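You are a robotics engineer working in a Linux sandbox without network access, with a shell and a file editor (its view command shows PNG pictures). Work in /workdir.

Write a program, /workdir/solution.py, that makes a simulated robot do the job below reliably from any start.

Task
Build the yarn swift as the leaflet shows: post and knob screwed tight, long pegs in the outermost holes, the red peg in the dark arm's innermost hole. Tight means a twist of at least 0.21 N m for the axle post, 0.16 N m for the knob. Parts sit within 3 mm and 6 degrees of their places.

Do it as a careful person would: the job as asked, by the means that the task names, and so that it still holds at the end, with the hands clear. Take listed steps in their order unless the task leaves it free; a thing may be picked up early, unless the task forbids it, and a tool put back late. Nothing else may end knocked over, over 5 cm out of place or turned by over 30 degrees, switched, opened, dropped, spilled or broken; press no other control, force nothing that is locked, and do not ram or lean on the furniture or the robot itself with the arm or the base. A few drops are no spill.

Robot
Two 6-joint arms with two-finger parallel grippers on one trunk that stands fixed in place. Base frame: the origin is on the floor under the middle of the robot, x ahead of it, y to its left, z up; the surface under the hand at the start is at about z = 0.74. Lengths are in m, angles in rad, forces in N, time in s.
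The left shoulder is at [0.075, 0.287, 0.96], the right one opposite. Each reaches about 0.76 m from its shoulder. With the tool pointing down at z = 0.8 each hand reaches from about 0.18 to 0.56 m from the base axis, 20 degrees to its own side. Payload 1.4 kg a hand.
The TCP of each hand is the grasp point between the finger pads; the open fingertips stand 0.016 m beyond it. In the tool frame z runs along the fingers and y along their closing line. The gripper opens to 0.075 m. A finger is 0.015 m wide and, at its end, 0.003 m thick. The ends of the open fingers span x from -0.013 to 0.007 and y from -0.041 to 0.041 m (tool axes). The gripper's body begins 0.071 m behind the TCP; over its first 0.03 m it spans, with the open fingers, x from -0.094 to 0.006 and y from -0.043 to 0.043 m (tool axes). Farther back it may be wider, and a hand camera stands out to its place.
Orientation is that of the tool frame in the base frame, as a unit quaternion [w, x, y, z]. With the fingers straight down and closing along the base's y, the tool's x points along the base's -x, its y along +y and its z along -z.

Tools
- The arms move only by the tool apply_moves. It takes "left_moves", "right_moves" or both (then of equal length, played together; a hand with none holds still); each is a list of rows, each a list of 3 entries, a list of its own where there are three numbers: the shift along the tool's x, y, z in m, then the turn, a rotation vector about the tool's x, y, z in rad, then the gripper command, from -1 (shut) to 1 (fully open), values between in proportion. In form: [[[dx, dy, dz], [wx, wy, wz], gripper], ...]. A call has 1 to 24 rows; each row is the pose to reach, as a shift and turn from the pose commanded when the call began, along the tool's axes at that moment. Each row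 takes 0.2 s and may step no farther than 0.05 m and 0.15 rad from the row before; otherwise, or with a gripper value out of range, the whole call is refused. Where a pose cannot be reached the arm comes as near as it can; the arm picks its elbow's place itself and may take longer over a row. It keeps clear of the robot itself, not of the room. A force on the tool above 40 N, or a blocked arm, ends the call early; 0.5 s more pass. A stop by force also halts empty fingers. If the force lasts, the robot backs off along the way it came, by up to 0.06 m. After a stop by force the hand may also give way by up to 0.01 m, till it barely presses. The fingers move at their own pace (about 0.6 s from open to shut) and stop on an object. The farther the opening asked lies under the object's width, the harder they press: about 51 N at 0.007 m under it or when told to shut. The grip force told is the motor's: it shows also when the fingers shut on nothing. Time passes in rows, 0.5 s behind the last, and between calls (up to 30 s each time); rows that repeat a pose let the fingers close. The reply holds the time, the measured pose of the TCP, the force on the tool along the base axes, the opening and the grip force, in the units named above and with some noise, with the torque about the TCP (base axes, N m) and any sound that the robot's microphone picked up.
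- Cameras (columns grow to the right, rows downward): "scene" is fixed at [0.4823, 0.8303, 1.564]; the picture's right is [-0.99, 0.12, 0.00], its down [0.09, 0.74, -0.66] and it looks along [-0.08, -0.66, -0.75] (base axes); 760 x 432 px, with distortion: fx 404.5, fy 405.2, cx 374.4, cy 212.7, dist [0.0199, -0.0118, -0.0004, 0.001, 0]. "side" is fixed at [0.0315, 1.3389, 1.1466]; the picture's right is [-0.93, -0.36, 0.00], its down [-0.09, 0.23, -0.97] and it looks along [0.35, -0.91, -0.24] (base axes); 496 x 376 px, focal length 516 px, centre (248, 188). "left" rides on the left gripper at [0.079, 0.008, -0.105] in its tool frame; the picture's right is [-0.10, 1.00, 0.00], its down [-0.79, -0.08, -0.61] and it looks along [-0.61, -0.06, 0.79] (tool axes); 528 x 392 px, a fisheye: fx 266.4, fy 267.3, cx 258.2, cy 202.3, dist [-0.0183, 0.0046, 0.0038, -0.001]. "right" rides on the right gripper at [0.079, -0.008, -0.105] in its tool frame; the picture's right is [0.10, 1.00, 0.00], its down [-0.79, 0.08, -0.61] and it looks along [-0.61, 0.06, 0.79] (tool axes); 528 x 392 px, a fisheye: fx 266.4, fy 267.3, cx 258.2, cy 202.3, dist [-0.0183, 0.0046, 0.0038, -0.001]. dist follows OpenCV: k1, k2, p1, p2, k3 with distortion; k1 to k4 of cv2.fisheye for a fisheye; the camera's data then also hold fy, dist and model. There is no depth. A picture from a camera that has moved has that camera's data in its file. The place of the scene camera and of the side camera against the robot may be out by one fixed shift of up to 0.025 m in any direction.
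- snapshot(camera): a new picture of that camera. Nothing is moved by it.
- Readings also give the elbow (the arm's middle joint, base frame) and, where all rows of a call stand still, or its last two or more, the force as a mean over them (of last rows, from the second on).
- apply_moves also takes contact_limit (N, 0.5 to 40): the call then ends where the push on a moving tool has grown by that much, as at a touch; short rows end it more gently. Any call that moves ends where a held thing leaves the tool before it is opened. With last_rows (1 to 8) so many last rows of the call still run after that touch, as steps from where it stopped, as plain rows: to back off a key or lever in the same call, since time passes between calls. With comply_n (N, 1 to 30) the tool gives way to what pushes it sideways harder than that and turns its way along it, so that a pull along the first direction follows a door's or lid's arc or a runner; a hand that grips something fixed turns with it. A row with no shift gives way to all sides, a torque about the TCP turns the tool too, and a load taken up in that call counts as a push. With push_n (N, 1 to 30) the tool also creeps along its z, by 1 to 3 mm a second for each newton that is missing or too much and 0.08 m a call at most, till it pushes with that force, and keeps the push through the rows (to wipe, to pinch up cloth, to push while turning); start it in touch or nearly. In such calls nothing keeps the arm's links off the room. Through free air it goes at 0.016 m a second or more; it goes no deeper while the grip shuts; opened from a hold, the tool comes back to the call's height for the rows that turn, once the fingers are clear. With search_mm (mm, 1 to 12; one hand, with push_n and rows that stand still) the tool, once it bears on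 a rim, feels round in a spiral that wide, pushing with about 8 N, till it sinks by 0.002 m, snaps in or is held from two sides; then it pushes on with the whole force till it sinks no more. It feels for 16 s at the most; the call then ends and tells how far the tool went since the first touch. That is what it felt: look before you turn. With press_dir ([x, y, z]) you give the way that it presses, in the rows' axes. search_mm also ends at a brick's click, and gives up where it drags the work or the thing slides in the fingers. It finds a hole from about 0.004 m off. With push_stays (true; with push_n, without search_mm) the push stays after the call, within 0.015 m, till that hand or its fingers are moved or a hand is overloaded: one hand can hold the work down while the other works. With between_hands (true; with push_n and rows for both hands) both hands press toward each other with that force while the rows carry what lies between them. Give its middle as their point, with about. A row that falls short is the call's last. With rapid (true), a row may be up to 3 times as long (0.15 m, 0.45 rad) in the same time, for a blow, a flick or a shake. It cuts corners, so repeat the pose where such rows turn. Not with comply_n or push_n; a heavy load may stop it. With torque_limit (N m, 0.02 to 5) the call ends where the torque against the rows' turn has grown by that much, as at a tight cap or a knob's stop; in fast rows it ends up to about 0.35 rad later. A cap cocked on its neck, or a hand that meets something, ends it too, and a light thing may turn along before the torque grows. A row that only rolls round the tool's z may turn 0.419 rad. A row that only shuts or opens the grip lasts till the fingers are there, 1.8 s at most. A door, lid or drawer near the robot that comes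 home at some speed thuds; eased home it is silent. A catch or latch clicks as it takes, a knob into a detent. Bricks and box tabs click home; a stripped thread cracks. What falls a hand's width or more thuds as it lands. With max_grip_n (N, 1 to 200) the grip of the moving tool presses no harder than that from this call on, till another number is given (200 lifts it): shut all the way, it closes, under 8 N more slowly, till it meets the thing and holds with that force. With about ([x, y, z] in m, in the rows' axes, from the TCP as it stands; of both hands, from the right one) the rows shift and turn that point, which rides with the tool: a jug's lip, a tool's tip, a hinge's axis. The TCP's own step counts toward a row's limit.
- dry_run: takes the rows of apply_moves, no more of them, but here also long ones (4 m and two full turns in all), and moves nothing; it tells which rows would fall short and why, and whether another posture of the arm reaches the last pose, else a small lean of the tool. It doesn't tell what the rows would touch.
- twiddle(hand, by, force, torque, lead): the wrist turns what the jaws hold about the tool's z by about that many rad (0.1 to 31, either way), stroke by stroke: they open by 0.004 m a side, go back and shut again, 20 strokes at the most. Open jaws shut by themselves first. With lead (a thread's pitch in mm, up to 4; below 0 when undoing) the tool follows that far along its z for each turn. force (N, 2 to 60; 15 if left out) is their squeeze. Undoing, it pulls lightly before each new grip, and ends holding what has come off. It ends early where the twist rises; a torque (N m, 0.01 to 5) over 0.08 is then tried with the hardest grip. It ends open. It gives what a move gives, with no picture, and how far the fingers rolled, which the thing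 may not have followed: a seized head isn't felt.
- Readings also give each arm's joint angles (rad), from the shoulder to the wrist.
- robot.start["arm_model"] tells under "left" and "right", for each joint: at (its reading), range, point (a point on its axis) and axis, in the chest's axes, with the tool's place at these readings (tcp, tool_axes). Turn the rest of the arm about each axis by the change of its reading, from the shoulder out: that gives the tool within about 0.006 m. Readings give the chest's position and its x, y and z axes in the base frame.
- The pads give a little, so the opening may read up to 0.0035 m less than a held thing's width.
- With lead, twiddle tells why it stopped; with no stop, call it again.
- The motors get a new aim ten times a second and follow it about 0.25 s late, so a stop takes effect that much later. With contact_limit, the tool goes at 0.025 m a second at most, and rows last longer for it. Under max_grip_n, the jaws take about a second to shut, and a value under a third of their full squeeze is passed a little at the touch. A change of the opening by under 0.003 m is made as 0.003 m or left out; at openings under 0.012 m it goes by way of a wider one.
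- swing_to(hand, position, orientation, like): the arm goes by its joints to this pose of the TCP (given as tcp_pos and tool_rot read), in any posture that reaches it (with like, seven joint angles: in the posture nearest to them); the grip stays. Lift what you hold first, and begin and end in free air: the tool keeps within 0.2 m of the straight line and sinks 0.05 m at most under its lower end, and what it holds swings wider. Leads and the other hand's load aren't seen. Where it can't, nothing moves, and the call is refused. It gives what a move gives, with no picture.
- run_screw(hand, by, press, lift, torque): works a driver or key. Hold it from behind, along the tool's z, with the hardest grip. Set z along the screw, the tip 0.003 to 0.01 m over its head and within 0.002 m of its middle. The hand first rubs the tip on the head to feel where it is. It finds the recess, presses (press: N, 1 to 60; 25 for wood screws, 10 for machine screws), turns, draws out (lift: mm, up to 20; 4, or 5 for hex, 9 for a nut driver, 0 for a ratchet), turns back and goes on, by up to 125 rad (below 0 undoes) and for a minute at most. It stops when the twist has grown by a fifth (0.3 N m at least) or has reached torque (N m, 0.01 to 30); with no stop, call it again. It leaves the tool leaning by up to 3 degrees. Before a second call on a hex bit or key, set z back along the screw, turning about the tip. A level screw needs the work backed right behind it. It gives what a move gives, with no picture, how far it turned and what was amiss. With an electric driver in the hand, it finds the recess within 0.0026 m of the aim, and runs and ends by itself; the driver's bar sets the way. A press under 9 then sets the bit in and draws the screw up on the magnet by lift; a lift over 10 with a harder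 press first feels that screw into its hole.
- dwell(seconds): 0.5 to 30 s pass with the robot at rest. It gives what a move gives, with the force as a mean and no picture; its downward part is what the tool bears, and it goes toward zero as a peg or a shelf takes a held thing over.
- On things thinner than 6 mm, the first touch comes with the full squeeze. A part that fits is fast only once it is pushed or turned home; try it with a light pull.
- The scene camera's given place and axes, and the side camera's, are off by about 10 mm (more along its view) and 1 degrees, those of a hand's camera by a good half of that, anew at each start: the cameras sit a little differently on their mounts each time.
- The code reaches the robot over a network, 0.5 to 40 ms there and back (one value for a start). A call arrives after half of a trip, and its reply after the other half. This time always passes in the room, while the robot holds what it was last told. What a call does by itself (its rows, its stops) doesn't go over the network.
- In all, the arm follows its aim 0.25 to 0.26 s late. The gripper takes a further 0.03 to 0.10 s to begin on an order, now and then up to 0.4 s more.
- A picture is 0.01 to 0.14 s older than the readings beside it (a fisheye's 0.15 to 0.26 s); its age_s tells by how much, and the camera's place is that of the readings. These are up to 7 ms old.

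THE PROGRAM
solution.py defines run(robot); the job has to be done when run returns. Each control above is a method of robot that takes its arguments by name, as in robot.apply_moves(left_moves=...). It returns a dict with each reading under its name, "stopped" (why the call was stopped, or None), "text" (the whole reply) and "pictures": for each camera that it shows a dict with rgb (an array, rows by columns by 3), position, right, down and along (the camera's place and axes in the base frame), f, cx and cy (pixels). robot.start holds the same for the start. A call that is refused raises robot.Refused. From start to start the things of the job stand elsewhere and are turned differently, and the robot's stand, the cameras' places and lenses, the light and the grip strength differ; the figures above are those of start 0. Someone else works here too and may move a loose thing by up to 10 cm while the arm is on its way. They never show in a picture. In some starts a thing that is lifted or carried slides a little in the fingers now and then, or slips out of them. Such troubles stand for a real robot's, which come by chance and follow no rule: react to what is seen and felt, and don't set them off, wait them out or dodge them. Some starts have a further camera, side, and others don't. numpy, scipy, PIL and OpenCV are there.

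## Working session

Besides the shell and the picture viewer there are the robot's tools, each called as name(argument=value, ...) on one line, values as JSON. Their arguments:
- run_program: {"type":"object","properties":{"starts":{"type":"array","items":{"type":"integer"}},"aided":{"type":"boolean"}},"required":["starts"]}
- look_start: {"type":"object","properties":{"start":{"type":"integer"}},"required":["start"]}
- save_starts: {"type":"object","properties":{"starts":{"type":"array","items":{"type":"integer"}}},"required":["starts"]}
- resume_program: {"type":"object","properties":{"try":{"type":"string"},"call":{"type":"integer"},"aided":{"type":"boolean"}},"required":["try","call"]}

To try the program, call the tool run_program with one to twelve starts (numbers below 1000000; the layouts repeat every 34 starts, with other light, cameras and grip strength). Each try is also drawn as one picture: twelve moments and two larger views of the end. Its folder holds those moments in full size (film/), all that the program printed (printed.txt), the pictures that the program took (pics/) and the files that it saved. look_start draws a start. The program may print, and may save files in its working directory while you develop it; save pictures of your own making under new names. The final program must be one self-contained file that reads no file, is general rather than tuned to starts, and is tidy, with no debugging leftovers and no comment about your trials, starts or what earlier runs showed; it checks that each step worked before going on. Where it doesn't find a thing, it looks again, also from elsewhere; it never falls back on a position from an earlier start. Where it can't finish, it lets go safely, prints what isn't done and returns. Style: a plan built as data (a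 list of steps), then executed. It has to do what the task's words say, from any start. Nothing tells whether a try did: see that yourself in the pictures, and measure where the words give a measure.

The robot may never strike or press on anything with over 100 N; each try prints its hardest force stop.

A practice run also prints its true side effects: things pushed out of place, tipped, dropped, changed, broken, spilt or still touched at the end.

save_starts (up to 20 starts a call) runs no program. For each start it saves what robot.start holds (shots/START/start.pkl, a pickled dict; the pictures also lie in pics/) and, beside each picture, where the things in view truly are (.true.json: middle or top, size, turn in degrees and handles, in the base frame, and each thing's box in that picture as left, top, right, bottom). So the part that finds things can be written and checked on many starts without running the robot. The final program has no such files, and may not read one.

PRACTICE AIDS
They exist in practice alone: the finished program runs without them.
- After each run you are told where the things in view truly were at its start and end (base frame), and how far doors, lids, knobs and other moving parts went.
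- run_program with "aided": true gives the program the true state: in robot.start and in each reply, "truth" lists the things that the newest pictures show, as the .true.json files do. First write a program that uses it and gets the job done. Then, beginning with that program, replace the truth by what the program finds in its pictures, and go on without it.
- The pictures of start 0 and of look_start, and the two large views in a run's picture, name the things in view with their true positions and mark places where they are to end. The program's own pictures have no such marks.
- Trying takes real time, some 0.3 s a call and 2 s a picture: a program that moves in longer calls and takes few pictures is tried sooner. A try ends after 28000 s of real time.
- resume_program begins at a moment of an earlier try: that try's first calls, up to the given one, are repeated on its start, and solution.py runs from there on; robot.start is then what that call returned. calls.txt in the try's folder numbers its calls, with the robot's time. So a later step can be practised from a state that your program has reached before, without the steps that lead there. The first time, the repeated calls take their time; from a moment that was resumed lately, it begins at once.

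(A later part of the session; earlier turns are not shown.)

```bash
cd /workdir; cat src/f_find.py src/g_space.py src/h_rig.py
```

```text
# ---------------------------------------------------------------- finding parts on the table

CELL = 5 * MM
GRID = np.stack(np.meshgrid(np.arange(0, 1, CELL), np.arange(-0.8, 1, CELL), [TABLE], indexing="ij"), -1)[:, :, 0]
LOOKALIKES = {BASE: [FOOT, HOLDER], FOOT: [BASE, HOLDER]}
LONG_PEGS = [f"long peg {number}" for number in (1, 2, 3, 4)]
IN_HOLDER = {name: frame((0.055 * (slot - 2), 0, 0.005)) for slot, name in enumerate(["red peg"] + LONG_PEGS)}
SHAPES = {"holder": HOLDER, "light arm": LIGHT_ARM, "dark arm": DARK_ARM, "base": BASE, "foot": FOOT,
          "knob": KNOB, "washer 1": WASHER, "washer 2": WASHER, "post": POST, "red peg": RED_PEG,
          **dict.fromkeys(LONG_PEGS, LONG_PEG)}
HALF_TURN = frame(axes=spins(2, PI))


def from_above(view, height, *images):
    """What the images show at each cell of the grid, taken at some height over the table."""
    pixels = view.project(apply(inv(view.camera), GRID + height * Z))
    return [sample(image * view.clear, pixels, 0) for image in images]


def colour_at(view, colour, points):
    return sample(view.likeness(colour) * view.clear, view.project(apply(inv(view.camera), points))[None], 0)[0]


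def coverage(view, part, colour):
    """The share of a part's spots in view that show a colour, and the share that is in view."""
    spots = apply(inv(view.camera) @ part.pose, part.shape.balls[:, :3])
    pixels, sizes = view.project(spots)[None], part.shape.balls[:, 3]
    weights = sample(view.clear, pixels, 0)[0] * (sizes == sizes.max())
    return (sample(view.likeness(colour), pixels)[0] @ weights / (weights.sum() + 0.5),
            weights.sum() / (sizes == sizes.max()).sum())


def guesses(views, shape, stance, count):
    """Poses at which a stance's footprint is filled with the shape's colour and ringed by table."""
    sums = 1e-3
    for view in views:
        layers = np.array([from_above(view, height, view.likeness(shape.colour), view.likeness(BLUE), 1)
                           for height in stance.heights])
        clear = layers[:, 2].min(0)
        sums += np.array([layers[:, 0].min(0), layers[:, 1].max(0) * clear, clear]) / norm(GRID - view.camera[:3, 3]) ** 3
    filled, free = (sums[:2] / (sums[2] + 0.1)).astype(np.float32)
    half = math.ceil(max(stance.length, stance.width) / 2 / CELL) + 4
    cells = np.stack(np.meshgrid(*[np.arange(-half, half + 1) * CELL] * 2, [0], indexing="ij"), -1)[:, :, 0]
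    solid = np.r_[0, 0, 0, (stance.length or stance.width) / 2, stance.width / 2, 1,
                  0 if stance.length else stance.width / 2]
    yaws = np.arange(0, PI, min(0.26, 0.028 / stance.length)) if stance.length else [0.0]
    scores = []
    for yaw in yaws:
        depth = distance_to(cells @ spins(2, yaw), solid) / CELL
        inside, ring = np.clip(-depth, 0, 1), np.clip(depth, 0, 1) * (depth < 2.6)
        inside, ring = inside / inside.sum(), ring / ring.sum()
        scores.append(cv2.filter2D(filled, -1, inside - ring) + cv2.filter2D(free, -1, 0.6 * ring - 1.5 * inside))
    best, found = np.max(scores, 0), []
    while len(found) < count and best.max() > 0.3:
        cell = np.unravel_index(best.argmax(), best.shape)
        yaw = yaws[np.argmax([score[cell] for score in scores])]
        found.append(frame(GRID[cell], spins(2, yaw)))
        best[distance_to((GRID - GRID[cell]) @ spins(2, yaw), solid) < 0.012] = 0
    return found


def overlap(shape, pose, other):
    """How deep a shape lies in a part; below zero if they are apart."""
    centres = apply(inv(other.pose) @ pose, shape.balls[:, :3])
    return max((shape.balls[:, 3] - distance_to(centres, solid)).max() for solid in other.shape.solids)


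def lay(world, part, stance):
    """Takes it as known that a part rests on the table in this stance."""
    footprint = part.pose @ inv(stance.pose)
    world.attach(part, None)
    world.pin(part, frame((*footprint[:2, 3], TABLE), spins(2, heading(footprint))) @ stance.pose, ON_TABLE)


def evidence(world, view, part):
    """Edges and colours that speak for a part's shape and pose, less those that are missing."""
    total = -3 * colour_at(view, BLUE, apply(part.pose, part.shape.balls[:, :3])).sum()
    for match, _ in world.matches(view, [part], 2.0).values():
        total += match.weights @ (np.minimum(1, match.strength / 2.5) * (np.abs(match.shifts) < 1.2) - 0.5)
    return total


def fill_holder(world, views):
    """Puts the pegs in the holder, the red one at the end where red is seen."""
    holder, points = world.parts["holder"], apply(IN_HOLDER["red peg"], RED_PEG.balls[2:, :3])
    red = [max(colour_at(view, RED, apply(pose, points)).mean() for view in views)
           for pose in (holder.pose, holder.pose @ HALF_TURN)]
    if red[1] > red[0]:
        holder.state = holder.state @ HALF_TURN
    for name, seat in IN_HOLDER.items():
        if world.parts[name].state is None:
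            world.put(world.parts[name], holder, seat, spread((0.3, 0.3, 0.1), (0.4, 0.4, 0)))
    return max(red) > 0.5


def try_guess(world, views, part, stance, footprint):
    """Fits a part from a guess. Tells whether the pictures bear it out, and how well."""
    others = [other for other in world.known() if other.root is not part]
    world.revisit(views[0])
    camera = views[0].arm.camera
    world.put(part, camera, inv(camera.pose) @ footprint @ stance.pose, spread(9, 8))
    lay(world, part, stance)
    for view in views:
        world.revisit(view)
        world.fit(view, [part])
    filled = part.name != "holder" or world.parts["red peg"].state is not None or fill_holder(world, views)
    shares, merit, coloured = [(0, 1e-6)], 0, 0
    for view in views:
        world.revisit(view)
        world.fit(view, [part])
        shares += world.support(view, [part]).values()
        merit += evidence(world, view, part)
        coloured = max(coloured, coverage(view, part, part.shape.colour)[0])
    share, length = np.transpose(shares)
    borne_out = share @ length > 0.58 * length.sum() and length.max() > (12 if part.shape.round else 55)
    alone = all(overlap(part.shape, part.pose, other) < 3 * MM for other in others)
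    return filled and borne_out and coloured > 0.45 and alone, merit


def find(world, views, part):
    """Looks anywhere on the table for a part whose place isn't known."""
    shape, before = part.shape, world.remember()
    for stance in shape.stances[::-1]:
        for footprint in guesses(views, shape, stance, 6):
            if any(overlap(shape, footprint @ stance.pose, other) > 0.01 for other in world.known()):
                continue
            spots = apply(footprint @ stance.pose, shape.balls[:, :3])
            nearest = sorted(views, key=lambda view: view.distance(spots))[:3]
            rivals = [(shape, footprint)] + [(other, footprint) for other in LOOKALIKES.get(shape, [])]
            if shape.round and stance.length:
                rivals.append((shape, footprint @ HALF_TURN))
            results = []
            for part.shape, guess in rivals:
                fits, merit = try_guess(world, nearest, part, stance, guess)
                results.append((merit, fits and part.shape is shape, world.remember()))
                world.recall(before)
            part.shape = shape
            _, fits, memory = max(results, key=lambda result: result[0])
            if fits:
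                world.recall(memory)
                return True
    return False


# ---------------------------------------------------------------- free space and paths

FINGERS = 2 * len(FINGER_BALLS)
TRANSIT_MARGIN = 0.025
# The robot keeps its hands, as it reads them, this far from its shelf.
SHELF_GUARD = 0.016
# How far the hand goes for a radian of each joint, roughly.
JOINT_REACH = np.array([0.5, 0.5, 0.4, 0.25, 0.25, 0.2])


class Room:
    """Where the table's top was seen. What lies beyond it counts as wall or leaflet."""

    def __init__(self):
        self.table = np.zeros(GRID.shape[:2], bool)
        self.map_edges()

    def add(self, view):
        blue, = from_above(view, 0, view.likeness(BLUE))
        self.table |= ndimage.binary_opening(blue > 0.5, iterations=2)

    def map_edges(self, parts=()):
        table = self.table.copy()
        for part in parts:
            for solid in part.shape.solids:
                table |= distance_to(apply(inv(part.pose), GRID + 0.008 * Z), solid) < 0.012
        table = ndimage.binary_fill_holes(ndimage.binary_closing(table, iterations=4))
        x, y = GRID[..., 0], GRID[..., 1]
        near = (x < 0.5) & (y > -0.38) & (y < 0.58) | (x < 0.32) & (y > -0.42) & (y < 0.7)
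        self.inland, self.roomy = (CELL * ndimage.distance_transform_edt(area) for area in (table, table | near))

    @staticmethod
    def read(distances, points):
        cells = ((points[..., :2] - GRID[0, 0, :2]) / CELL).round().astype(int)
        cells = np.clip(cells, 0, np.subtract(distances.shape, 1))
        return distances[cells[..., 0], cells[..., 1]]


class Space:
    """All that an arm and its load have to keep clear of."""

    def __init__(self, room, things, other_arm=None):
        self.room, self.things = room, things
        self.other_balls = other_arm and other_arm.balls()

    def plus(self, shape, pose):
        space = Space(self.room, self.things + [(shape, pose)])
        space.other_balls = self.other_balls
        return space

    def around(self, balls, enough=0.06):
        """Distance of each ball from the parts, the robot's shelf and the room."""
        centres, radii = balls[..., :3], balls[..., 3]
        distance = np.minimum(distance_to(centres, SHELF), self.room.read(self.room.roomy, centres))
        for shape, pose in self.things:
            local = apply(inv(pose), centres)
            near = distance_to(local, shape.bounds) < np.minimum(distance, radii + enough)
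            for solid in shape.solids if near.any() else ():
                distance[near] = np.minimum(distance[near], distance_to(local[near], solid))
        return np.minimum(distance - radii, enough)

    def clearance(self, arm, joints, gap=None, load=None, grazing=0.0):
        """Least distance to anything, for each posture. The fingers may graze the table."""
        balls = arm.balls(joints, gap)
        moving, own, hand = balls[:, :-4], balls[:, -4:], balls[:, :-len(LINK_BALLS)]
        if load:
            held = apply(arm.tool_at(joints) @ load.local, load.shape.balls[:, :3])
            held = np.concatenate([held, 0 * held[..., :1] + load.shape.balls[:, 3:]], -1)
            moving, hand = np.concatenate([moving, held], 1), np.concatenate([hand, held], 1)
        height = moving[..., 2] - moving[..., 3] - TABLE
        height[:, :FINGERS] += grazing
        least = [np.minimum(self.around(moving), height).min(1), apart(hand, own)]
        as_read = apply(forward(arm.side, joints)[0], hand_balls(arm.gap if gap is None else gap)[:, :3])
        least.append((distance_to(as_read, SHELF) - balls[:, :as_read.shape[1], 3]).min(1) - SHELF_GUARD)
        if self.other_balls is not None:
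            least.append(apart(moving, self.other_balls[None]) - 0.012)
        return np.min(least, 0)


def apart(balls, others):
    here, there = balls[..., :3], others[..., :3]
    squares = (here ** 2).sum(2)[..., None] + (there ** 2).sum(2)[:, None] - 2 * here @ there.swapaxes(1, 2)
    return (np.sqrt(np.abs(squares)) - balls[:, :, None, 3] - others[:, None, :, 3]).min((1, 2))


def freedom(joints, stretch):
    """The angle that is left to the nearest joint limit or to the straight elbow."""
    limits = np.minimum(joints - LOWEST, HIGHEST - joints).min(-1)
    elbow = np.where(stretch < 1, np.arccos(np.clip(stretch, -1, 1)) / 3, -1)
    return np.minimum(np.minimum(limits, elbow), 2.5 - joints[..., 2])


def through(postures, spacing=0.012):
    legs = [np.linspace(a, b, 2 + int(norm((b - a) * JOINT_REACH) / spacing))[1:]
            for a, b in zip(postures, postures[1:])]
    return np.concatenate([postures[:1]] + legs)


def find_path(space, arm, goal, load, random):
    """Postures from the present one to the goal: straight, over the top, or by a detour."""
    ends = np.array([arm.joints, goal])
    at_ends = space.clearance(arm, ends, load=load) - 2 * MM

    def raised(heights):
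        joints = arm.joints_for(shifted(arm.tool_at(ends), np.outer(heights, Z)))[0]
        return np.clip(joints, LOWEST + [0.03, 0.03, 0.5, 0.03, 0.03, 0.03], HIGHEST - 0.03)

    def routes():
        yield ends
        for height in (0.03, 0.06, 0.1, 0.14):
            yield np.insert(ends, 1, raised([height, height]), 0)
        for attempt in range(150):
            tops = raised(random.uniform(0, 0.16, 2))
            middle = tops[0] + random.uniform(0, 1, 6) * (tops[1] - tops[0])
            middle += random.normal(0, 0.1 + attempt / 300, 6) * [1, 0.7, 0.7, 0.3, 0.2, 2]
            yield np.array([ends[0], tops[0], np.clip(middle, LOWEST + 0.03, HIGHEST - 0.03), tops[1], ends[1]])

    best = (-np.inf, None)
    for route in routes():
        path = through(route)
        gone = np.r_[0, np.cumsum(norm(np.diff(path, axis=0) * JOINT_REACH))]
        margin = np.minimum(at_ends[0] + 0.15 * gone, at_ends[1] + 0.15 * (gone[-1] - gone))
        margin = np.minimum(margin, TRANSIT_MARGIN)
        spare = (space.clearance(arm, path[::3], load=load) - margin[::3]).min()
        if spare > best[0] and path[:, 2].max() < max(2.5, ends[:, 2].max() + 0.01):
            clearance = space.clearance(arm, path, load=load)
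            spare = (clearance - margin).min()
            if spare >= 0:
                return path
            if spare > best[0] and clearance.min() > min(0.008, at_ends.min()):
                best = spare, path
    if best[1] is None:
        raise Trouble(f"no free way for the {arm.name} arm")
    return best[1]


# ---------------------------------------------------------------- talking to the robot

ROWS_PER_CALL = 24


class Rig:
    """Moves the arms in terms of their true poses and keeps the belief up with the readings."""

    def __init__(self, robot):
        self.robot, self.world, self.room = robot, World(SHAPES), Room()
        self.arms, self.parts = list(self.world.arms.values()), self.world.parts
        self.aims, self.openings = {}, dict.fromkeys(self.arms, FULL_GAP)
        self.take(robot.start)
        for arm in self.arms:
            self.resync(arm)

    def take(self, reply):
        self.reply = reply
        for arm in self.arms:
            joints = np.delete(self.reading(arm, "joint angles"), 2)
            # The position of the TCP is read more finely than the joints are.
            slopes = joint_jacobian(arm.side, joints)[:3]
            miss = self.reading(arm, "tcp_pos") - forward(arm.side, joints)[0][:3, 3]
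            joints += slopes.T @ np.linalg.solve(slopes @ slopes.T + 0.04 * np.eye(3), miss)
            self.world.move_arm(arm, joints)
            arm.gap = float(self.reading(arm, "finger_gap"))

    def reading(self, arm, name):
        return np.array(self.reply[f"{arm.name}_{name}"])

    def call(self, control, **arguments):
        try:
            self.take(getattr(self.robot, control)(**arguments))
        except self.robot.Refused as refusal:
            raise Trouble(f"{control} was refused: {refusal}") from refusal
        return self.reply

    def picture(self, arm):
        picture = self.robot.snapshot(camera=arm.name)["pictures"][arm.name]
        return View(picture, arm, self.world.other(arm))

    def resync(self, arm):
        self.aims[arm] = forward(arm.side, arm.joints)[0]

    def send(self, arm, aims, **options):
        """Plays frames, given as the tool is read, as rows. Tells whether all were played."""
        for first in range(0, len(aims), ROWS_PER_CALL):
            batch = aims[first:first + ROWS_PER_CALL]
            steps = inv(self.aims[arm]) @ batch
            grip = 2 * self.openings[arm] / FULL_GAP - 1
            rows = [[step[:3, 3].tolist(), rotvec(step).tolist(), grip] for step in steps]
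            reply = self.call("apply_moves", **{f"{arm.name}_moves": rows}, **options)
            self.aims[arm] = batch[-1]
            if reply["stopped"] or "out of reach" in reply["text"]:
                self.resync(arm)
                return False
        return True

    def follow(self, arm, path, speed=1.0):
        """Goes along postures, easing in and out."""
        tools = forward(arm.side, path)[0]
        steps = inv(tools[:-1]) @ tools[1:]
        rows = np.r_[0, np.cumsum(np.maximum(norm(steps[:, :3, 3]) / 0.04, norm(rotvec(steps)) / 0.12) + 1e-9)]
        count = math.ceil(rows[-1] / speed) + 2
        pace = np.minimum(np.minimum(np.arange(count) + 1, np.arange(count)[::-1] + 1), 3).cumsum()
        places = np.r_[pace, pace[-1]] / pace[-1] * rows[-1]
        joints = np.stack([np.interp(places, rows, column) for column in path.T], -1)
        if not self.send(arm, forward(arm.side, joints)[0]):
            raise Trouble(f"the {arm.name} arm was stopped on its way")
        lag = offset(self.aims[arm], forward(arm.side, arm.joints)[0])
        if norm(lag[:3]) > 0.012 or norm(lag[3:]) > 2.5 * DEG:
            self.resync(arm)

    def space(self, arm, without=()):
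        things = [(part.shape, part.pose) for part in self.world.known()
                  if part.root.parent is not arm and part not in without]
        return Space(self.room, things, self.world.other(arm))

    def go_to(self, arm, joints):
        """Takes a free path to a posture."""
        load = self.world.held_by(arm)
        path = find_path(self.space(arm), arm, joints, load, self.world.random)
        self.follow(arm, path, 0.6 if load else 1.0)

    def go(self, arm, tool):
        self.go_to(arm, np.clip(arm.joints_for(tool)[0], LOWEST + 0.01, HIGHEST - 0.01))

    def aimed(self, arm):
        """The true pose that the present command stands for."""
        return arm.tool_at(backward(arm.side, self.aims[arm])[0])

    def trace(self, arm, tools, **options):
        """Plays true poses as rows."""
        return self.send(arm, forward(arm.side, arm.joints_for(np.asarray(tools))[0])[0], **options)

    def slide(self, arm, *tools, pace=0.012):
        """Goes in straight lines from pose to pose."""
        rows = [self.aimed(arm)]
        for tool in tools:
            start, twist = rows[-1], offset(rows[-1], tool)
            count = math.ceil(max(norm(twist[:3]) / pace, norm(twist[3:]) / 0.08, 1))
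            rows += [nudge(start, twist * share) for share in np.linspace(0, 1, count + 1)[1:]] + [tool]
        if not self.trace(arm, rows[1:]):
            raise Trouble(f"the {arm.name} arm was stopped on its way")

    def set_grip(self, arm, opening, **options):
        self.openings[arm] = min(opening, FULL_GAP)
        self.send(arm, np.array([self.aims[arm]] * 3), **options)


class Descent:
    """Lowers a hand step by step, learning how far it comes to rest from its command."""

    def __init__(self, rig, arm):
        self.rig, self.arm, self.lag, self.steps = rig, arm, np.zeros(6), 0

    def to(self, tool, lift=0.0, pace=0.002):
        """Comes down on a pose, after first rising over it if a lift is given."""
        aim = nudge(tool, -self.lag)
        self.rig.slide(self.arm, *[shifted(aim, lift * Z)] * (lift > 0), aim, pace=pace)
        return offset(tool, self.arm.pose)

    def learn(self, miss):
        self.steps += 1
        self.lag += np.clip(miss, -spread(10, 2), spread(10, 2)) / min(self.steps, 3)

    def through_air(self, tool, pace=0.004):
        self.learn(self.to(tool, pace=pace))
```

```bash
cd /workdir; cat src/i_eyes.py src/j_grasps.py src/k_site.py
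```

```text
# ---------------------------------------------------------------- looking

# Poses from which the hands look over the table: x, y, heading and tilt. The first is a hand's rest.
LOOKOUTS = {
    "left": [(0.27, 0.3, 0, 0), (0.3, 0.12, -1.6, 0), (0.42, 0.1, -0.55, 0.4), (0.46, 0.3, 0, 0.6),
             (0.42, 0.5, 0.5, 0.4), (0.3, 0.46, 1.5, 0), (0.4, 0.34, -1, 0.25)],
    "right": [(0.27, -0.28, 0, 0), (0.3, -0.12, 1.6, 0), (0.42, -0.1, 0.55, 0.4), (0.46, -0.26, 0, 0.6),
              (0.36, -0.22, -0.9, 0.2)],
}
CREEP = spread(0.7, 1.0)
SLIP = spread(5, 8)
NUDGED = spread((5, 5, 0), (0, 0, 4))


def lookout(x, y, yaw, tilt):
    return frame((x, y, 1.0), tool_axes(yaw, tilt))


class Eyes(Rig):
    """Finds the parts and keeps track of them."""

    def __init__(self, robot):
        super().__init__(robot)
        for arm in self.arms:
            arm.table_tone = table_tone(robot.start["pictures"][arm.name])

    def rest(self, arm):
        pose = lookout(*LOOKOUTS[arm.name][0])
        if norm(offset(arm.pose, pose)) > 0.2 or norm(arm.pose[:3, 3] - pose[:3, 3]) > 0.03:
            self.go(arm, pose)

    def missing(self):
        return [part for part in self.parts.values() if part.root.state is None]

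    def family(self, root):
        return [part for part in self.world.known() if part.root is root]

    def find_missing(self, views):
        for part in self.parts.values():
            if part.state is None and part.parent is None:
                if part.name not in IN_HOLDER or self.parts["holder"].state is not None:
                    find(self.world, views, part)
        self.take(self.reply)

    def survey(self):
        """Calibrates both arms on the long parts, maps the table and finds all parts."""
        world, views = self.world, []
        for arm in self.arms[::-1]:
            self.rest(arm)
        for arm in self.arms:
            for pose in LOOKOUTS[arm.name]:
                self.go(arm, lookout(*pose))
                views.append(view := self.picture(arm))
                world.fit(view, [arm])
                view.mask_robot()
                world.fit(view, world.known())
                for part in self.missing():
                    if not part.shape.round:
                        find(world, [view], part)
            self.rest(arm)
        self.refit(views)
        for part in self.parts.values():
            world.forget(part)
        self.find_missing(views)
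        self.refit(views)
        for view in views:
            self.room.add(view)
        self.room.map_edges(world.known())

    def refit(self, views):
        for view in views:
            self.world.revisit(view)
            self.world.fit(view, self.world.known())
        self.take(self.reply)

    def verdict(self, view, part):
        """Whether a picture shows a part where it is thought to be; None if it can't tell."""
        share, length = self.world.support(view, [part]).get(part, (0, 0))
        table, in_view = coverage(view, part, BLUE)
        if length < (14 if part.shape.round else 45):
            return None
        if share < 0.35 or table > 0.3 and in_view > 0.3 and share < 0.6:
            return False
        return True if share > 0.5 else None

    def look(self, arm):
        """Corrects the belief by a new picture, and finds again what has moved."""
        world, view, held = self.world, self.picture(arm), self.world.held_by(arm)
        if held:
            world.loosen(held, CREEP)
        roots = [part for part in world.known() if part.parent in (None, arm)]
        before = world.remember()
        world.fit(view, [part for part in world.known() if part.root in roots])
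        astray = [root for root in roots if self.verdict(view, root) is False]
        if astray:
            world.recall(before)
            world.fit(view, [part for part in world.known() if part.root in roots and part.root not in astray])
        for root in astray:
            self.follow_up(view, root)
        return view

    def follow_up(self, view, root):
        """Looks for a part near its place, then anywhere; forgets it if its place is bare."""
        world = self.world
        before, bare = world.remember(), coverage(view, root, BLUE)[0] > 0.3
        world.loosen(root, SLIP if root.parent else NUDGED)
        world.fit(view, self.family(root))
        if self.verdict(view, root):
            return
        world.recall(before)
        if root.parent is None:
            world.forget(root)
            if not find(world, [view], root) and not bare:
                world.recall(before)


# ---------------------------------------------------------------- choosing hands, grasps and regrasps

HOVER = 0.04
# Poses of a part that are all as good, how far above them it has to come in, the largest angle
# between the fingers and the part's axis that will do, and the seat if it isn't the table.
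Place = namedtuple("Place", "poses rise steepest seat", defaults=(HOVER, PI, None))
Hop = namedtuple("Hop", "arm grasp pose place")
HOP_COST = 2.0
PAD = MM * np.array([(x, 0, z) for z in range(-24, 17) for x in range(int(0.9 * z) - 18, 8)])


def pinch(tilt, x, low, high):
    """A grasp at x whose fingertips come down to low, with the pads centred on what lies below high."""
    axes = tool_axes(0, tilt)
    pad = PAD @ axes.T
    height = low - pad[:, 2].min()
    return frame((x - pad[pad[:, 2] + height < high, 0].mean(), 0, height), axes)


def grasps_for(shape):
    """Tool frames in the part's frame, and how much each is liked."""
    tilts = DEG * np.array([-30, -15, 0, 15, 30, 40, 46])
    if not shape.round:
        places = [x for x in (0, 0.035, -0.035, 0.06, -0.06, 0.085, -0.085, 0.11, -0.11)
                  if abs(x) < shape.length / 3]
        found = [(pinch(tilt, x, 3 * MM, shape.height), -10 * abs(x) - tilt ** 2) for x in places for tilt in tilts]
    elif shape.height < shape.width:
        found = [(pinch(tilt, 0, 1.5 * MM, shape.height), -tilt ** 2) for tilt in tilts]
    else:
        height = shape.body[1] - min(0.018, 0.4 * (shape.body[1] - shape.body[0]))
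        found = [(frame(height * Z, tool_axes(0, tilt)) @ frame(-depth * Z), -0.5 * tilt ** 2 - 100 * depth)
                 for tilt in DEG * np.array([-60, -45, -30, -15, 0, 15, 30, 45, 60, 75, 90])
                 for depth in ((6 * MM,) if shape.width > 0.02 else (3 * MM, 11 * MM))]
    frames, merits = map(np.array, zip(*found))
    return frames, merits - merits.max()


GRASPS = {shape: grasps_for(shape) for shape in SHAPES.values()}


def opening_for(shape):
    return shape.width + 0.02


def rise_over(shape, pose):
    return 0.06 if len(shape.stances) > 1 and lean(pose) < PI / 4 else HOVER


def stance_of(part):
    return part.shape.stances[-1 if lean(part.pose) > PI / 4 else 0]


def as_it_lies(shape, pose):
    return Place(equivalents(shape, pose), rise_over(shape, pose))


def equivalents(shape, pose):
    """The poses in which a part looks the same from outside."""
    if not shape.round:
        return np.array([pose, pose @ HALF_TURN])
    if lean(pose) < PI / 4:
        return pose @ frame(axes=spins(2, np.arange(24) * PI / 12))
    level = math.atan2(pose[2, 1], pose[2, 0])
    return pose @ frame(axes=spins(2, np.array([level, level + PI])))


def ease(arm, tools, rise):
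    """How easily an arm reaches tool frames from above; minus infinity where it doesn't."""
    spare = np.minimum(*(freedom(*arm.joints_for(shifted(tools, height * Z))) for height in (0, rise)))
    return np.where(spare > 0.04, 3 * np.minimum(spare, 0.3) - 0.9, -np.inf)


def rate(space, arm, shape, place, grasps):
    """Scores, by pose and grasp, for holding a part at a place."""
    tools = place.poses[:, None] @ grasps
    scores = np.where(-grasps[:, 2, 2] >= math.cos(place.steepest), ease(arm, tools, place.rise), -np.inf)
    for height in (0, place.rise / 2, place.rise):
        fit = np.isfinite(scores)
        if fit.any():
            joints = arm.joints_for(shifted(tools[fit], height * Z))[0]
            clearance = space.clearance(arm, joints, opening_for(shape), grazing=0.015)
            scores[fit] += np.where(clearance > 2 * MM, 30 * np.minimum(clearance - 0.012, 0), -np.inf)
    return scores


def balls_at(shape, poses):
    centres = apply(poses, shape.balls[:, :3])
    return np.concatenate([centres, 0 * centres[..., :1] + shape.balls[:, 3:]], -1)


def free_poses(space, shape):
    """Poses in which a part can be set down on the table, clear of everything."""
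    spots = GRID[56:124:7, 80:290:8].reshape(-1, 3)
    found = []
    for stance in shape.stances:
        yaws = np.arange(0, 2 * PI if shape.round else PI, PI / 8 if stance.length else 7)
        poses = (frame(spots[:, None], spins(2, yaws)) @ stance.pose).reshape(-1, 4, 4)
        balls = balls_at(shape, poses)
        on_table = space.room.read(space.room.inland, balls).min(1) > 0.02
        found.append(poses[on_table][space.around(balls[on_table]).min(1) > 0.02])
    return np.concatenate(found)


def plan_hop(spaces, shape, pose, goal, spots, direct=True):
    """The first pick and place of the best chain of at most three that brings a part to its goal.

    spaces gives each arm's obstacles. spots() lists places for a regrasp; they are rated by reach
    alone until a chain leads through them.
    """
    arms, (grasps, merits) = list(spaces), GRASPS[shape]
    places = [as_it_lies(shape, pose), goal]

    def rated(place):
        return np.concatenate([rate(spaces[arm], arm, shape, place, grasps).max(0) + merits / 2 for arm in arms])

    scores = np.array([rated(place) for place in places])
    if not np.isfinite(scores).any(1).all():
        return None
    chain = [0, 1]
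    if not direct or (scores[0] + scores[1]).max() < -HOP_COST:
        places += spots()
        rough = [np.concatenate([ease(arm, place.poses[::1 + len(place.poses) // 8, None] @ grasps, place.rise).max(0)
                                 + merits / 2 for arm in arms]) for place in places[2:]]
        scores, checked = np.vstack([scores] + rough), {0, 1}
        while (chain := best_chain(scores, direct)) and not checked.issuperset(chain):
            for index in set(chain) - checked:
                scores[index] = rated(places[index])
                checked.add(index)
    if not chain:
        return None
    which, grasp = divmod((scores[0] + scores[chain[1]]).argmax(), len(grasps))
    arm = arms[which]
    start = rate(spaces[arm], arm, shape, places[0], grasps[[grasp]]).argmax()
    return Hop(arm, inv(pose) @ places[0].poses[start] @ grasps[grasp], pose, places[chain[1]])


def best_chain(scores, direct):
    """Indices of places from the start (0) to the goal (1); scores are by place and grasp."""
    first, last = (scores + scores[0]).max(1), (scores + scores[1]).max(1)
    first[:2] = last[:2] = -np.inf
    via = (first + last).argmax()
    chains = [((scores[0] + scores[1]).max(), [0, 1]), (first[via] + last[via] - HOP_COST, [0, via, 1])]
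    arrive, leave = scores + first[:, None], scores + last[:, None]
    grasp = (arrive.max(0) + leave.max(0)).argmax()
    chains.append((arrive[:, grasp].max() + leave[:, grasp].max() - 2 * HOP_COST,
                   [0, arrive[:, grasp].argmax(), leave[:, grasp].argmax(), 1]))
    score, chain = max(chains[not direct:], key=lambda entry: entry[0])
    return chain if np.isfinite(score) else None


# ---------------------------------------------------------------- the swift, and where to build it

QUARTER_TURN = spins(2, PI / 2)
# A part's pose in the part that bears it, and how far above that the two first meet.
Seat = namedtuple("Seat", "parent local depth")
SEATS = {
    "foot": Seat("base", frame(axes=QUARTER_TURN), 0.024),
    "post": Seat("base", frame(0.024 * Z), 0.012),
    "washer 1": Seat("post", frame(0.045 * Z), 0.0495),
    "dark arm": Seat("post", frame(0.053 * Z), 0.0415),
    "light arm": Seat("dark arm", frame(axes=QUARTER_TURN), 0.0315),
    "washer 2": Seat("post", frame(0.073 * Z), 0.0215),
    "knob": Seat("post", frame(0.081 * Z), 0.0135),
}


def hole(arm, x):
    return Seat(arm, frame((x, 0, 0.003)), 0.017)


def in_swift(name):
    """A part's pose in the base's frame when the swift is built."""
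    return frame() if name == "base" else in_swift(SEATS[name].parent) @ SEATS[name].local


def hinders(name, poses, sites):
    """Whether a loose part lies where parts that go in before it will be."""
    order = ["base", *SEATS]
    earlier = [other for other in order[:order.index(name)] if not SHAPES[other].round]
    if name != "base":
        earlier = set(earlier + ["foot"]) - {name}
    shape, gap = SHAPES[name], np.inf
    for other in earlier:
        local = apply(inv(sites @ in_swift(other)) @ poses, shape.balls[:, :3])
        column = SHAPES[other].bounds + [0, 0, 0, 0, 0, 1, 0]
        room_for_hand = 0.025 if shape.round and other.endswith("arm") else 0
        gap = np.minimum(gap, (distance_to(local, column) - shape.balls[:, 3]).min(-1) - room_for_hand)
    return gap


def from_shoulder(points, side):
    return norm(points[..., :2] - [0.06, 0.3 * side])


def choose_site(world, room):
    """A pose for the base where both hands can work and few parts have to be moved first."""
    base, fixed = world.parts["base"], [world.parts[name] for name in ["holder", *IN_HOLDER]]
    sites = frame(GRID[62:98:3, 160:240:3].reshape(-1, 1, 3), spins(2, np.arange(12) * PI / 12))
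    sites = np.concatenate([base.pose[None], sites.reshape(-1, 4, 4)])
    space = Space(room, [(part.shape, part.pose) for part in fixed if part.root is fixed[0]])
    rotor = np.concatenate([balls_at(SHAPES[name], sites @ in_swift(name)) for name in ("dark arm", "light arm")], 1)
    feet = np.concatenate([balls_at(SHAPES[name], sites @ in_swift(name)) for name in ("base", "foot")], 1)
    holes = apply(sites, OUTER_HOLE * np.array([X, Y, -X, -Y]))

    def shortfall(values, wanted, scale):
        return (np.maximum(0, wanted - values) / scale) ** 2

    cost = 0.8 * (np.arange(len(sites)) > 0)
    cost += shortfall(np.minimum(space.around(rotor).min(1), space.around(feet).min(1)), 0.045, 0.014)
    cost += shortfall(room.read(room.inland, feet).min(1), 0.02, 0.006)
    cost += shortfall(-np.abs(from_shoulder(sites[:, :3, 3], 1) - 0.335), -0.035, 0.02)
    cost += np.minimum(shortfall(-from_shoulder(holes, -1), -0.5, 0.1),
                       1 + shortfall(-np.abs(from_shoulder(holes, 1) - 0.35), -0.13, 0.04)).sum(1)
    cost += shortfall(-from_shoulder(holes, -1).min(1), -0.42, 0.05)
    for name in SEATS:
        gap = hinders(name, world.parts[name].pose, sites)
        cost += np.clip((0.025 - gap) / 0.01, 0, 1) * (0.8 if SHAPES[name].round else 1.5)
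    return sites[cost.argmin()]
```

```bash
cd /workdir; cat src/l_hands.py src/m_builder.py dev.py lg.py; cat t7.py
```

```text
# ---------------------------------------------------------------- picking, placing and fitting

# What the pads leave open of a gripped part's pose, in the tool's axes.
BETWEEN_PADS = spread((np.inf, 0.3, np.inf), (0.3, np.inf, 0.3))
JOSTLED = spread((1, 1, 0), (0, 0, 0.7))
# Newtons that a hand presses for each metre by which its command lies lower.
STIFFNESS = 750
# Height of the TCP over a screw's seat while it is turned.
SCREW_GRIP = {POST: 0.034, KNOB: 0.0245}
SEARCH = [np.zeros(3)] * 2 + [radius * MM * spins(2, 2.4 * k)[:, 0] for k, radius in enumerate(np.linspace(0.7, 2.2, 12))]


class Hands(Eyes):
    """Takes parts up, sets them down and fits them."""

    def grips(self, arm, part):
        return abs(arm.gap - part.shape.width + 0.001) < 0.005

    def pick(self, part, hop):
        world, arm = self.world, hop.arm
        self.rest(world.other(arm))
        self.openings[arm] = opening_for(part.shape)
        self.go(arm, shifted(part.pose @ hop.grasp, rise_over(part.shape, part.pose) * Z))
        self.look(arm)
        self.expect(part, hop.pose)
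        descent = Descent(self, arm)
        descent.through_air(shifted(part.pose @ hop.grasp, 0.02 * Z))
        self.look(arm)
        self.expect(part, hop.pose)
        descent.through_air(shifted(part.pose @ hop.grasp, 0.005 * Z))
        descent.to(part.pose @ hop.grasp, pace=0.001)
        self.close_on(arm, part, hop.grasp)
        self.slide(arm, shifted(self.aimed(arm), rise_over(part.shape, part.pose) * Z), pace=0.006)
        self.look(arm)
        if not self.grips(arm, part):
            raise Trouble(f"the {part.name} has slipped out")

    def expect(self, part, pose):
        if part.root.state is None or norm(apply(part.pose, part.shape.balls[:, :3])
                                           - apply(pose, part.shape.balls[:, :3])).max() > 0.012:
            raise Trouble(f"the {part.name} has moved")

    def close_on(self, arm, part, grasp):
        self.set_grip(arm, 0)
        if not self.grips(arm, part):
            raise Trouble(f"the fingers missed the {part.name}")
        self.world.attach(part, arm)
        self.world.loosen(part, spread((1, 3, 1), (2, 1, 2)))
        self.world.pin(part, inv(grasp), BETWEEN_PADS)

    def let_go(self, arm, part, parent, rise):
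        """Opens the fingers and lifts them off."""
        self.world.attach(part, parent)
        self.set_grip(arm, opening_for(part.shape))
        self.slide(arm, shifted(arm.pose, rise * Z))

    def ratings(self, arm, part, place):
        scores = rate(self.space(arm), arm, part.shape, place, inv(part.local)[None])[:, 0]
        if not np.isfinite(scores).any():
            raise Trouble(f"the {part.name} can't be brought there as it is held")
        return scores

    def best_pose(self, arm, part, place):
        return place.poses[self.ratings(arm, part, place).argmax()]

    def turning_range(self, arm, part, place):
        """The pose from which a held screw can be turned farthest clockwise, and that angle."""
        scores = self.ratings(arm, part, place)
        good = scores > scores.max() - 0.6
        runs = [np.argmin(np.r_[good[start::-1], good[:start:-1]]) for start in range(len(good))]
        return place.poses[np.argmax(runs)], (max(runs) - 1) * 2 * PI / len(good)

    def put_down(self, arm, part, place):
        pose = self.best_pose(arm, part, place)
        self.go(arm, shifted(pose, place.rise * Z) @ inv(part.local))
        self.look(arm)
        descent = Descent(self, arm)
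        descent.through_air(shifted(pose, 0.012 * Z) @ inv(part.local))
        descent.to(shifted(pose, -0.004 * Z) @ inv(part.local))
        self.let_go(arm, part, None, rise_over(part.shape, pose))
        self.world.loosen(part, spread(2, 3))
        lay(self.world, part, stance_of(part))
        self.look(arm)

    def place_at(self, part, seat):
        pose = self.parts[seat.parent].pose @ seat.local
        steepest = 10 * DEG if part.shape in (POST, KNOB) else PI
        return Place(equivalents(part.shape, pose), seat.depth + 0.02, steepest, seat)

    def insert(self, arm, part, seat, pose, enough=1.2 * MM):
        """Lowers a held part into its seat; where it catches, it is lifted and tried a little aside.

        Tells the pose that the part has in its parent once it is home.
        """
        parent, place = self.parts[seat.parent], self.place_at(part, seat)
        local = inv(parent.pose) @ pose
        descent, aside, tries = Descent(self, arm), np.zeros(3), iter(SEARCH)

        def tool(height):
            return shifted(parent.pose @ local, aside + height * Z) @ inv(part.local)

        def height():
            return (part.pose - parent.pose @ local)[2, 3]

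        self.go(arm, tool(place.rise + 0.005))
        self.look(arm)
        descent.through_air(tool(seat.depth + 0.014))
        descent.through_air(tool(seat.depth + 0.005))
        self.look(arm)
        lift = 0.017
        while (before := height()) > enough:
            miss = descent.to(tool(max(before - 0.011, -0.005)), lift, 0.0015)
            self.note("lower", offset(parent.pose @ local, part.pose), aside)
            lift = 0
            if height() > max(enough, before - 0.003):
                descent.learn(miss * [1, 1, 0, 0, 0, 0])
                self.world.loosen(parent.root, JOSTLED / 3)
                self.look(arm)
                aside, lift = next(tries, None), 0.019
                if aside is None:
                    raise Trouble(f"the {part.name} doesn't go in")
        self.world.loosen(parent.root, JOSTLED)
        return local

    def twist(self, arm):
        return self.reading(arm, "moment")[2]

    def screw(self, arm, part, seat, wanted):
        """Sets a held part on its thread and turns it down, stroke by stroke, to the twist wanted."""
        world, parent = self.world, self.parts[seat.parent]
        start, span = self.turning_range(arm, part, self.place_at(part, seat))
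        self.insert(arm, part, seat, start, seat.depth - 0.004)
        yaw = heading(arm.pose)
        grasp = frame((0, 0, (part.pose - parent.pose @ seat.local)[2, 3]), spins(2, heading(part.pose))) @ inv(part.local)
        world.attach(part, parent)

        def tool(angle, press=0.0):
            centre = apply(parent.pose, seat.local[:3, 3]) - press / STIFFNESS * Z
            return frame(centre, spins(2, -np.asarray(angle))) @ grasp

        for stroke in range(20):
            self.slide(arm, tool(0, 14), pace=0.004)
            free = self.trace(arm, tool(np.r_[np.arange(0.1, span, 0.1), span], 14), torque_limit=0.12)
            angle = span / 2 + wrap(yaw - heading(arm.pose) - span / 2)
            self.note("stroke", stroke, angle, self.twist(arm), (arm.pose - tool(0))[2, 3], self.reading(arm, "contact_force"))
            twists = [0, 0]
            while not free and angle < span and np.mean(twists[-2:]) < wanted:
                angle += 0.03
                self.slide(arm, tool(angle, 24), pace=0.004)
                twists.append(self.twist(arm))
            self.note("twists", np.round(twists, 2).tolist(), self.reading(arm, "contact_force"))
            self.slide(arm, shifted(arm.pose, 0.002 * Z), pace=0.004)
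            self.set_grip(arm, opening_for(part.shape))
            if np.mean(twists[-2:]) >= wanted:
                return
            grasp = frame(SCREW_GRIP[part.shape] * Z, tool_axes(yaw + PI))
            self.trace(arm, tool(np.r_[np.arange(angle, 0, -0.12), 0, 0]))
            world.loosen(parent.root, JOSTLED)
            world.loosen(part, spread((0, 0, 1), 0))
            self.look(arm)
            self.slide(arm, tool(0))
            self.set_grip(arm, 0)
            if not self.grips(arm, part):
                raise Trouble(f"the {part.name} has come off its thread")
        raise Trouble(f"the {part.name} doesn't get tight")

    def note(self, *what):
        pass


# ---------------------------------------------------------------- the steps

class Builder(Hands):
    site = None

    def plan(self, part, goal, direct=True):
        space = Space(self.room, self.space(self.arms[0], [part]).things)

        def spots():
            poses = free_poses(space, part.shape)
            return [as_it_lies(part.shape, pose) for pose in poses[hinders(part.name, poses, self.site) > 0.025]]

        return plan_hop(dict.fromkeys(self.arms, space), part.shape, part.pose, goal, spots, direct)

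    def goal_for(self, part):
        if part.name == "base":
            return as_it_lies(BASE, self.site)
        seat = SEATS[part.name]
        if self.parts[seat.parent].root is self.parts["base"] and self.parts["foot"].parent:
            return self.place_at(part, seat)
        return self.place_at(part, seat)._replace(poses=equivalents(part.shape, self.site @ in_swift(part.name)))

    def bring(self, part):
        for _ in range(5):
            goal = self.goal_for(part)
            hop = self.plan(part, goal)
            self.note("hop", part.name, hop.arm.name, hop.grasp[:3, 3], lean(hop.grasp), hop.place.poses[0][:3, 3])
            self.pick(part, hop)
            if hop.place is goal:
                return hop.arm
            self.put_down(hop.arm, part, hop.place)

    def clear_site(self):
        for name in SEATS:
            part = self.parts[name]
            if part.parent is None and hinders(name, part.pose, self.site) < 0.012:
                hop = self.plan(part, self.goal_for(part), direct=False)
                self.note("aside", part.name, hop.arm.name, hop.place.poses[0][:3, 3])
                self.pick(part, hop)
                self.put_down(hop.arm, part, hop.place)
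import sys; sys.path.insert(0,'/workdir')
import swift as S
from swift import *
import json,glob,pickle,time
from mont import mont
np.set_printoptions(precision=3,suppress=True,linewidth=220)
def things(s):
    th={}
    for f in glob.glob(f'/workdir/shots/{s%34}/pics/*.true.json'):
        for t in json.load(open(f))['things']: th[(t['name'],tuple(t['centre']))]=t
    return list(th.values())
NAMES={'swift base':'base','cross foot':'foot','dark arm':'dark arm','light arm':'light arm','peg holder':'holder','knob':'knob','axle post':'post','short peg':'red peg'}
def truthposes(th):
    out={}; k={'glide washer':0,'long peg':0}
    for t in sorted(th,key=lambda t:t['centre'][0]):
        n=t['name']; c=t['centre']; y=np.radians(t['yaw'])
        if n in k: k[n]+=1; name=n.replace('glide ','')+f' {k[n]}'
        elif n in NAMES: name=NAMES[n]
        else: continue
        if n=='axle post' and t['tilt']>45: T=frame(c,rot(Z*y)@LYING)@frame((0,0,-.047))
        else: T=frame((c[0],c[1],t['foot_top_z'][0]),rot(Z*(y+(PI/2 if n=='peg holder' else 0))))
        out[name]=T
    return out
def shots(run):
    L=pickle.load(open(run+'/log.pkl','rb')); out=[]; last=None
    for l in L:
        if 'left_tcp_pos' in l[2]: last=l[2]
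        if l[0]=='snapshot': out.append((l[1]['camera'],last,l[2]['pic']))
    return out
def q6(r,h): return np.delete(r[h+'_joint angles'],2)
def draw(w,v,k=2,targets=None,mask=True):
    im=np.clip(v.image*(0.6+0.4*v.clear[...,None] if mask else 1),0,255).astype(np.uint8)
    im=cv2.resize(im[...,::-1],None,fx=k,fy=k,interpolation=cv2.INTER_CUBIC)
    for t,(m,_) in w.matches(v,targets or w.known(),2.0).items():
        for p,ok in zip(m.pixels,(m.strength>0)&(np.abs(m.shifts)<1.2)): cv2.circle(im,tuple(np.round(((p+.5)*k-.5)*16).astype(int).tolist()),10,(0,255,0) if ok else (0,0,255),-1,cv2.LINE_AA,4)
    return im
class Log:
    """robot proxy that records calls"""
    def __init__(s,robot):
        s.r=robot; s.Refused=robot.Refused; s.start=robot.start; s.log=[('start',{},{k:v for k,v in robot.start.items() if k!='pictures'})]; s.n=0
        s.log[0][2]['pictures']={k:s.pack(v) for k,v in robot.start.get('pictures',{}).items() if k in SIDES}
    def pack(s,p): return dict(p,rgb=cv2.imencode('.png',p['rgb'])[1])
    def __getattr__(s,name):
        f=getattr(s.r,name)
        def g(**k):
            s.n+=1
            try: r=f(**k)
            except s.Refused as e: s.log.append((name,k,{'refused':str(e)})); raise
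            e=dict(r); e['pictures']={c:s.pack(p) for c,p in (r.get('pictures') or {}).items()}; s.log.append((name,k,e)); return r
        return g
    def save(s): pickle.dump(s.log,open('log.pkl','wb'))
def unpack(e):
    e=dict(e); e['pictures']={c:dict(p,rgb=cv2.imdecode(p['rgb'],1)) for c,p in e.get('pictures',{}).items()}; return e
class Replay:
    class Refused(Exception): pass
    def __init__(s,run): s.log=pickle.load(open(run+'/log.pkl','rb')); s.start=unpack(s.log[0][2]); s.n=0
    def __getattr__(s,name):
        def g(**k):
            s.n+=1; n,kk,e=s.log[s.n]; assert n==name,(s.n,n,name)
            if 'refused' in e: raise s.Refused(e['refused'])
            return unpack(e)
        return g
def mmdeg(t): return np.round(t*([1000]*3+[57.3]*3),1)

class _P(pickle.Pickler):
    def persistent_id(s,o):
        if isinstance(o,Shape): return next(k for k,v in SHAPES.items() if v is o)
        if isinstance(o,(Log,Replay)): return 'robot'
class _U(pickle.Unpickler):
    def persistent_load(s,k): return s.robot if k=='robot' else SHAPES[k]
def save(job,f): _P(open(f,'wb')).dump(job.__dict__)
def load(cls,f,robot=None):
    u=_U(open(f,'rb')); u.robot=robot; job=cls.__new__(cls); job.__dict__.update(u.load()); return job
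from dev import *
L=pickle.load(open('runs/'+sys.argv[1]+'/log.pkl','rb'))
for i in map(int,sys.argv[2:]):
    n,k,e=L[i]; print(i,n,{a:(len(b) if isinstance(b,list) else b) for a,b in k.items()},e.get('stopped'))
    print('\n'.join(l for l in e.get('text',str(e)).split('\n') if not l.startswith(('chest','left_tool','right_tool','left_elbow','right_elbow'))))
from dev import *
from lay import px
def fake(s):
    """a world built from the truth"""
    w=World(SHAPES); TP=truthposes(things(s)); room=Room(); x,y=GRID[...,0],GRID[...,1]
    for n,T in TP.items(): w.put(w.parts[n],None,T,spread(1,1))
    for n in IN_HOLDER: w.attach(w.parts[n],w.parts['holder'])
    room.table=(x>0.19)&(x<0.9)&(y>-.5)&(y<.8)
    for t in things(s):
        if t['name']=='leaflet': room.table&=distance_to(apply(inv(frame(t['centre'],spins(2,np.radians(t['yaw'])))),GRID),np.array([0,0,0,.21,.097,1,0]))>0; room.table&=~((x>t['centre'][0])&(abs(y-t['centre'][1])<.2))
    room.map_edges(w.known())
    for a in w.arms.values(): w.move_arm(a,backward(a.side,lookout(*LOOKOUTS[a.name][0]))[0])
    return w,room
def paint(im,shape,T,col,fill=True):
    P=cv2.convexHull(np.array([px(*p[:2]) for p in apply(T,shape.edges[:,0])])); cv2.fillPoly(im,[P],col) if fill else cv2.polylines(im,[P],True,col)
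COL={'base':(0,0,255),'foot':(0,160,255),'dark arm':(20,40,90),'light arm':(120,200,220),'holder':(0,150,0),'post':(255,0,255),'knob':(0,0,0),'washer 1':(255,160,0),'washer 2':(255,160,0)}
def plot(w,room,site,tag):
    im=np.full((300,420,3),200,np.uint8)
    for p in GRID[room.inland>0]: cv2.circle(im,px(*p[:2]),1,(255,255,255),-1)
    cv2.line(im,px(.16,.45),px(.16,-.45),(0,0,0),1)
    for n,c in COL.items(): paint(im,SHAPES[n],w.parts[n].pose,c)
    for n in ('base','foot','dark arm','light arm'): paint(im,SHAPES[n],site@in_swift(n),COL[n],False)
    cv2.putText(im,tag,(5,20),0,.5,(0,0,0),1); return im
if __name__=='__main__':
    ims=[]
    for s in range(34):
        w,room=fake(s); t=time.time(); site=choose_site(w,room)
        ims.append(plot(w,room,site,f'{s} '+','.join(n for n in SEATS if hinders(n,w.parts[n].pose,site)<.015)))
    print(time.time()-t); mont(ims,'v/a.png',6,.75)
```

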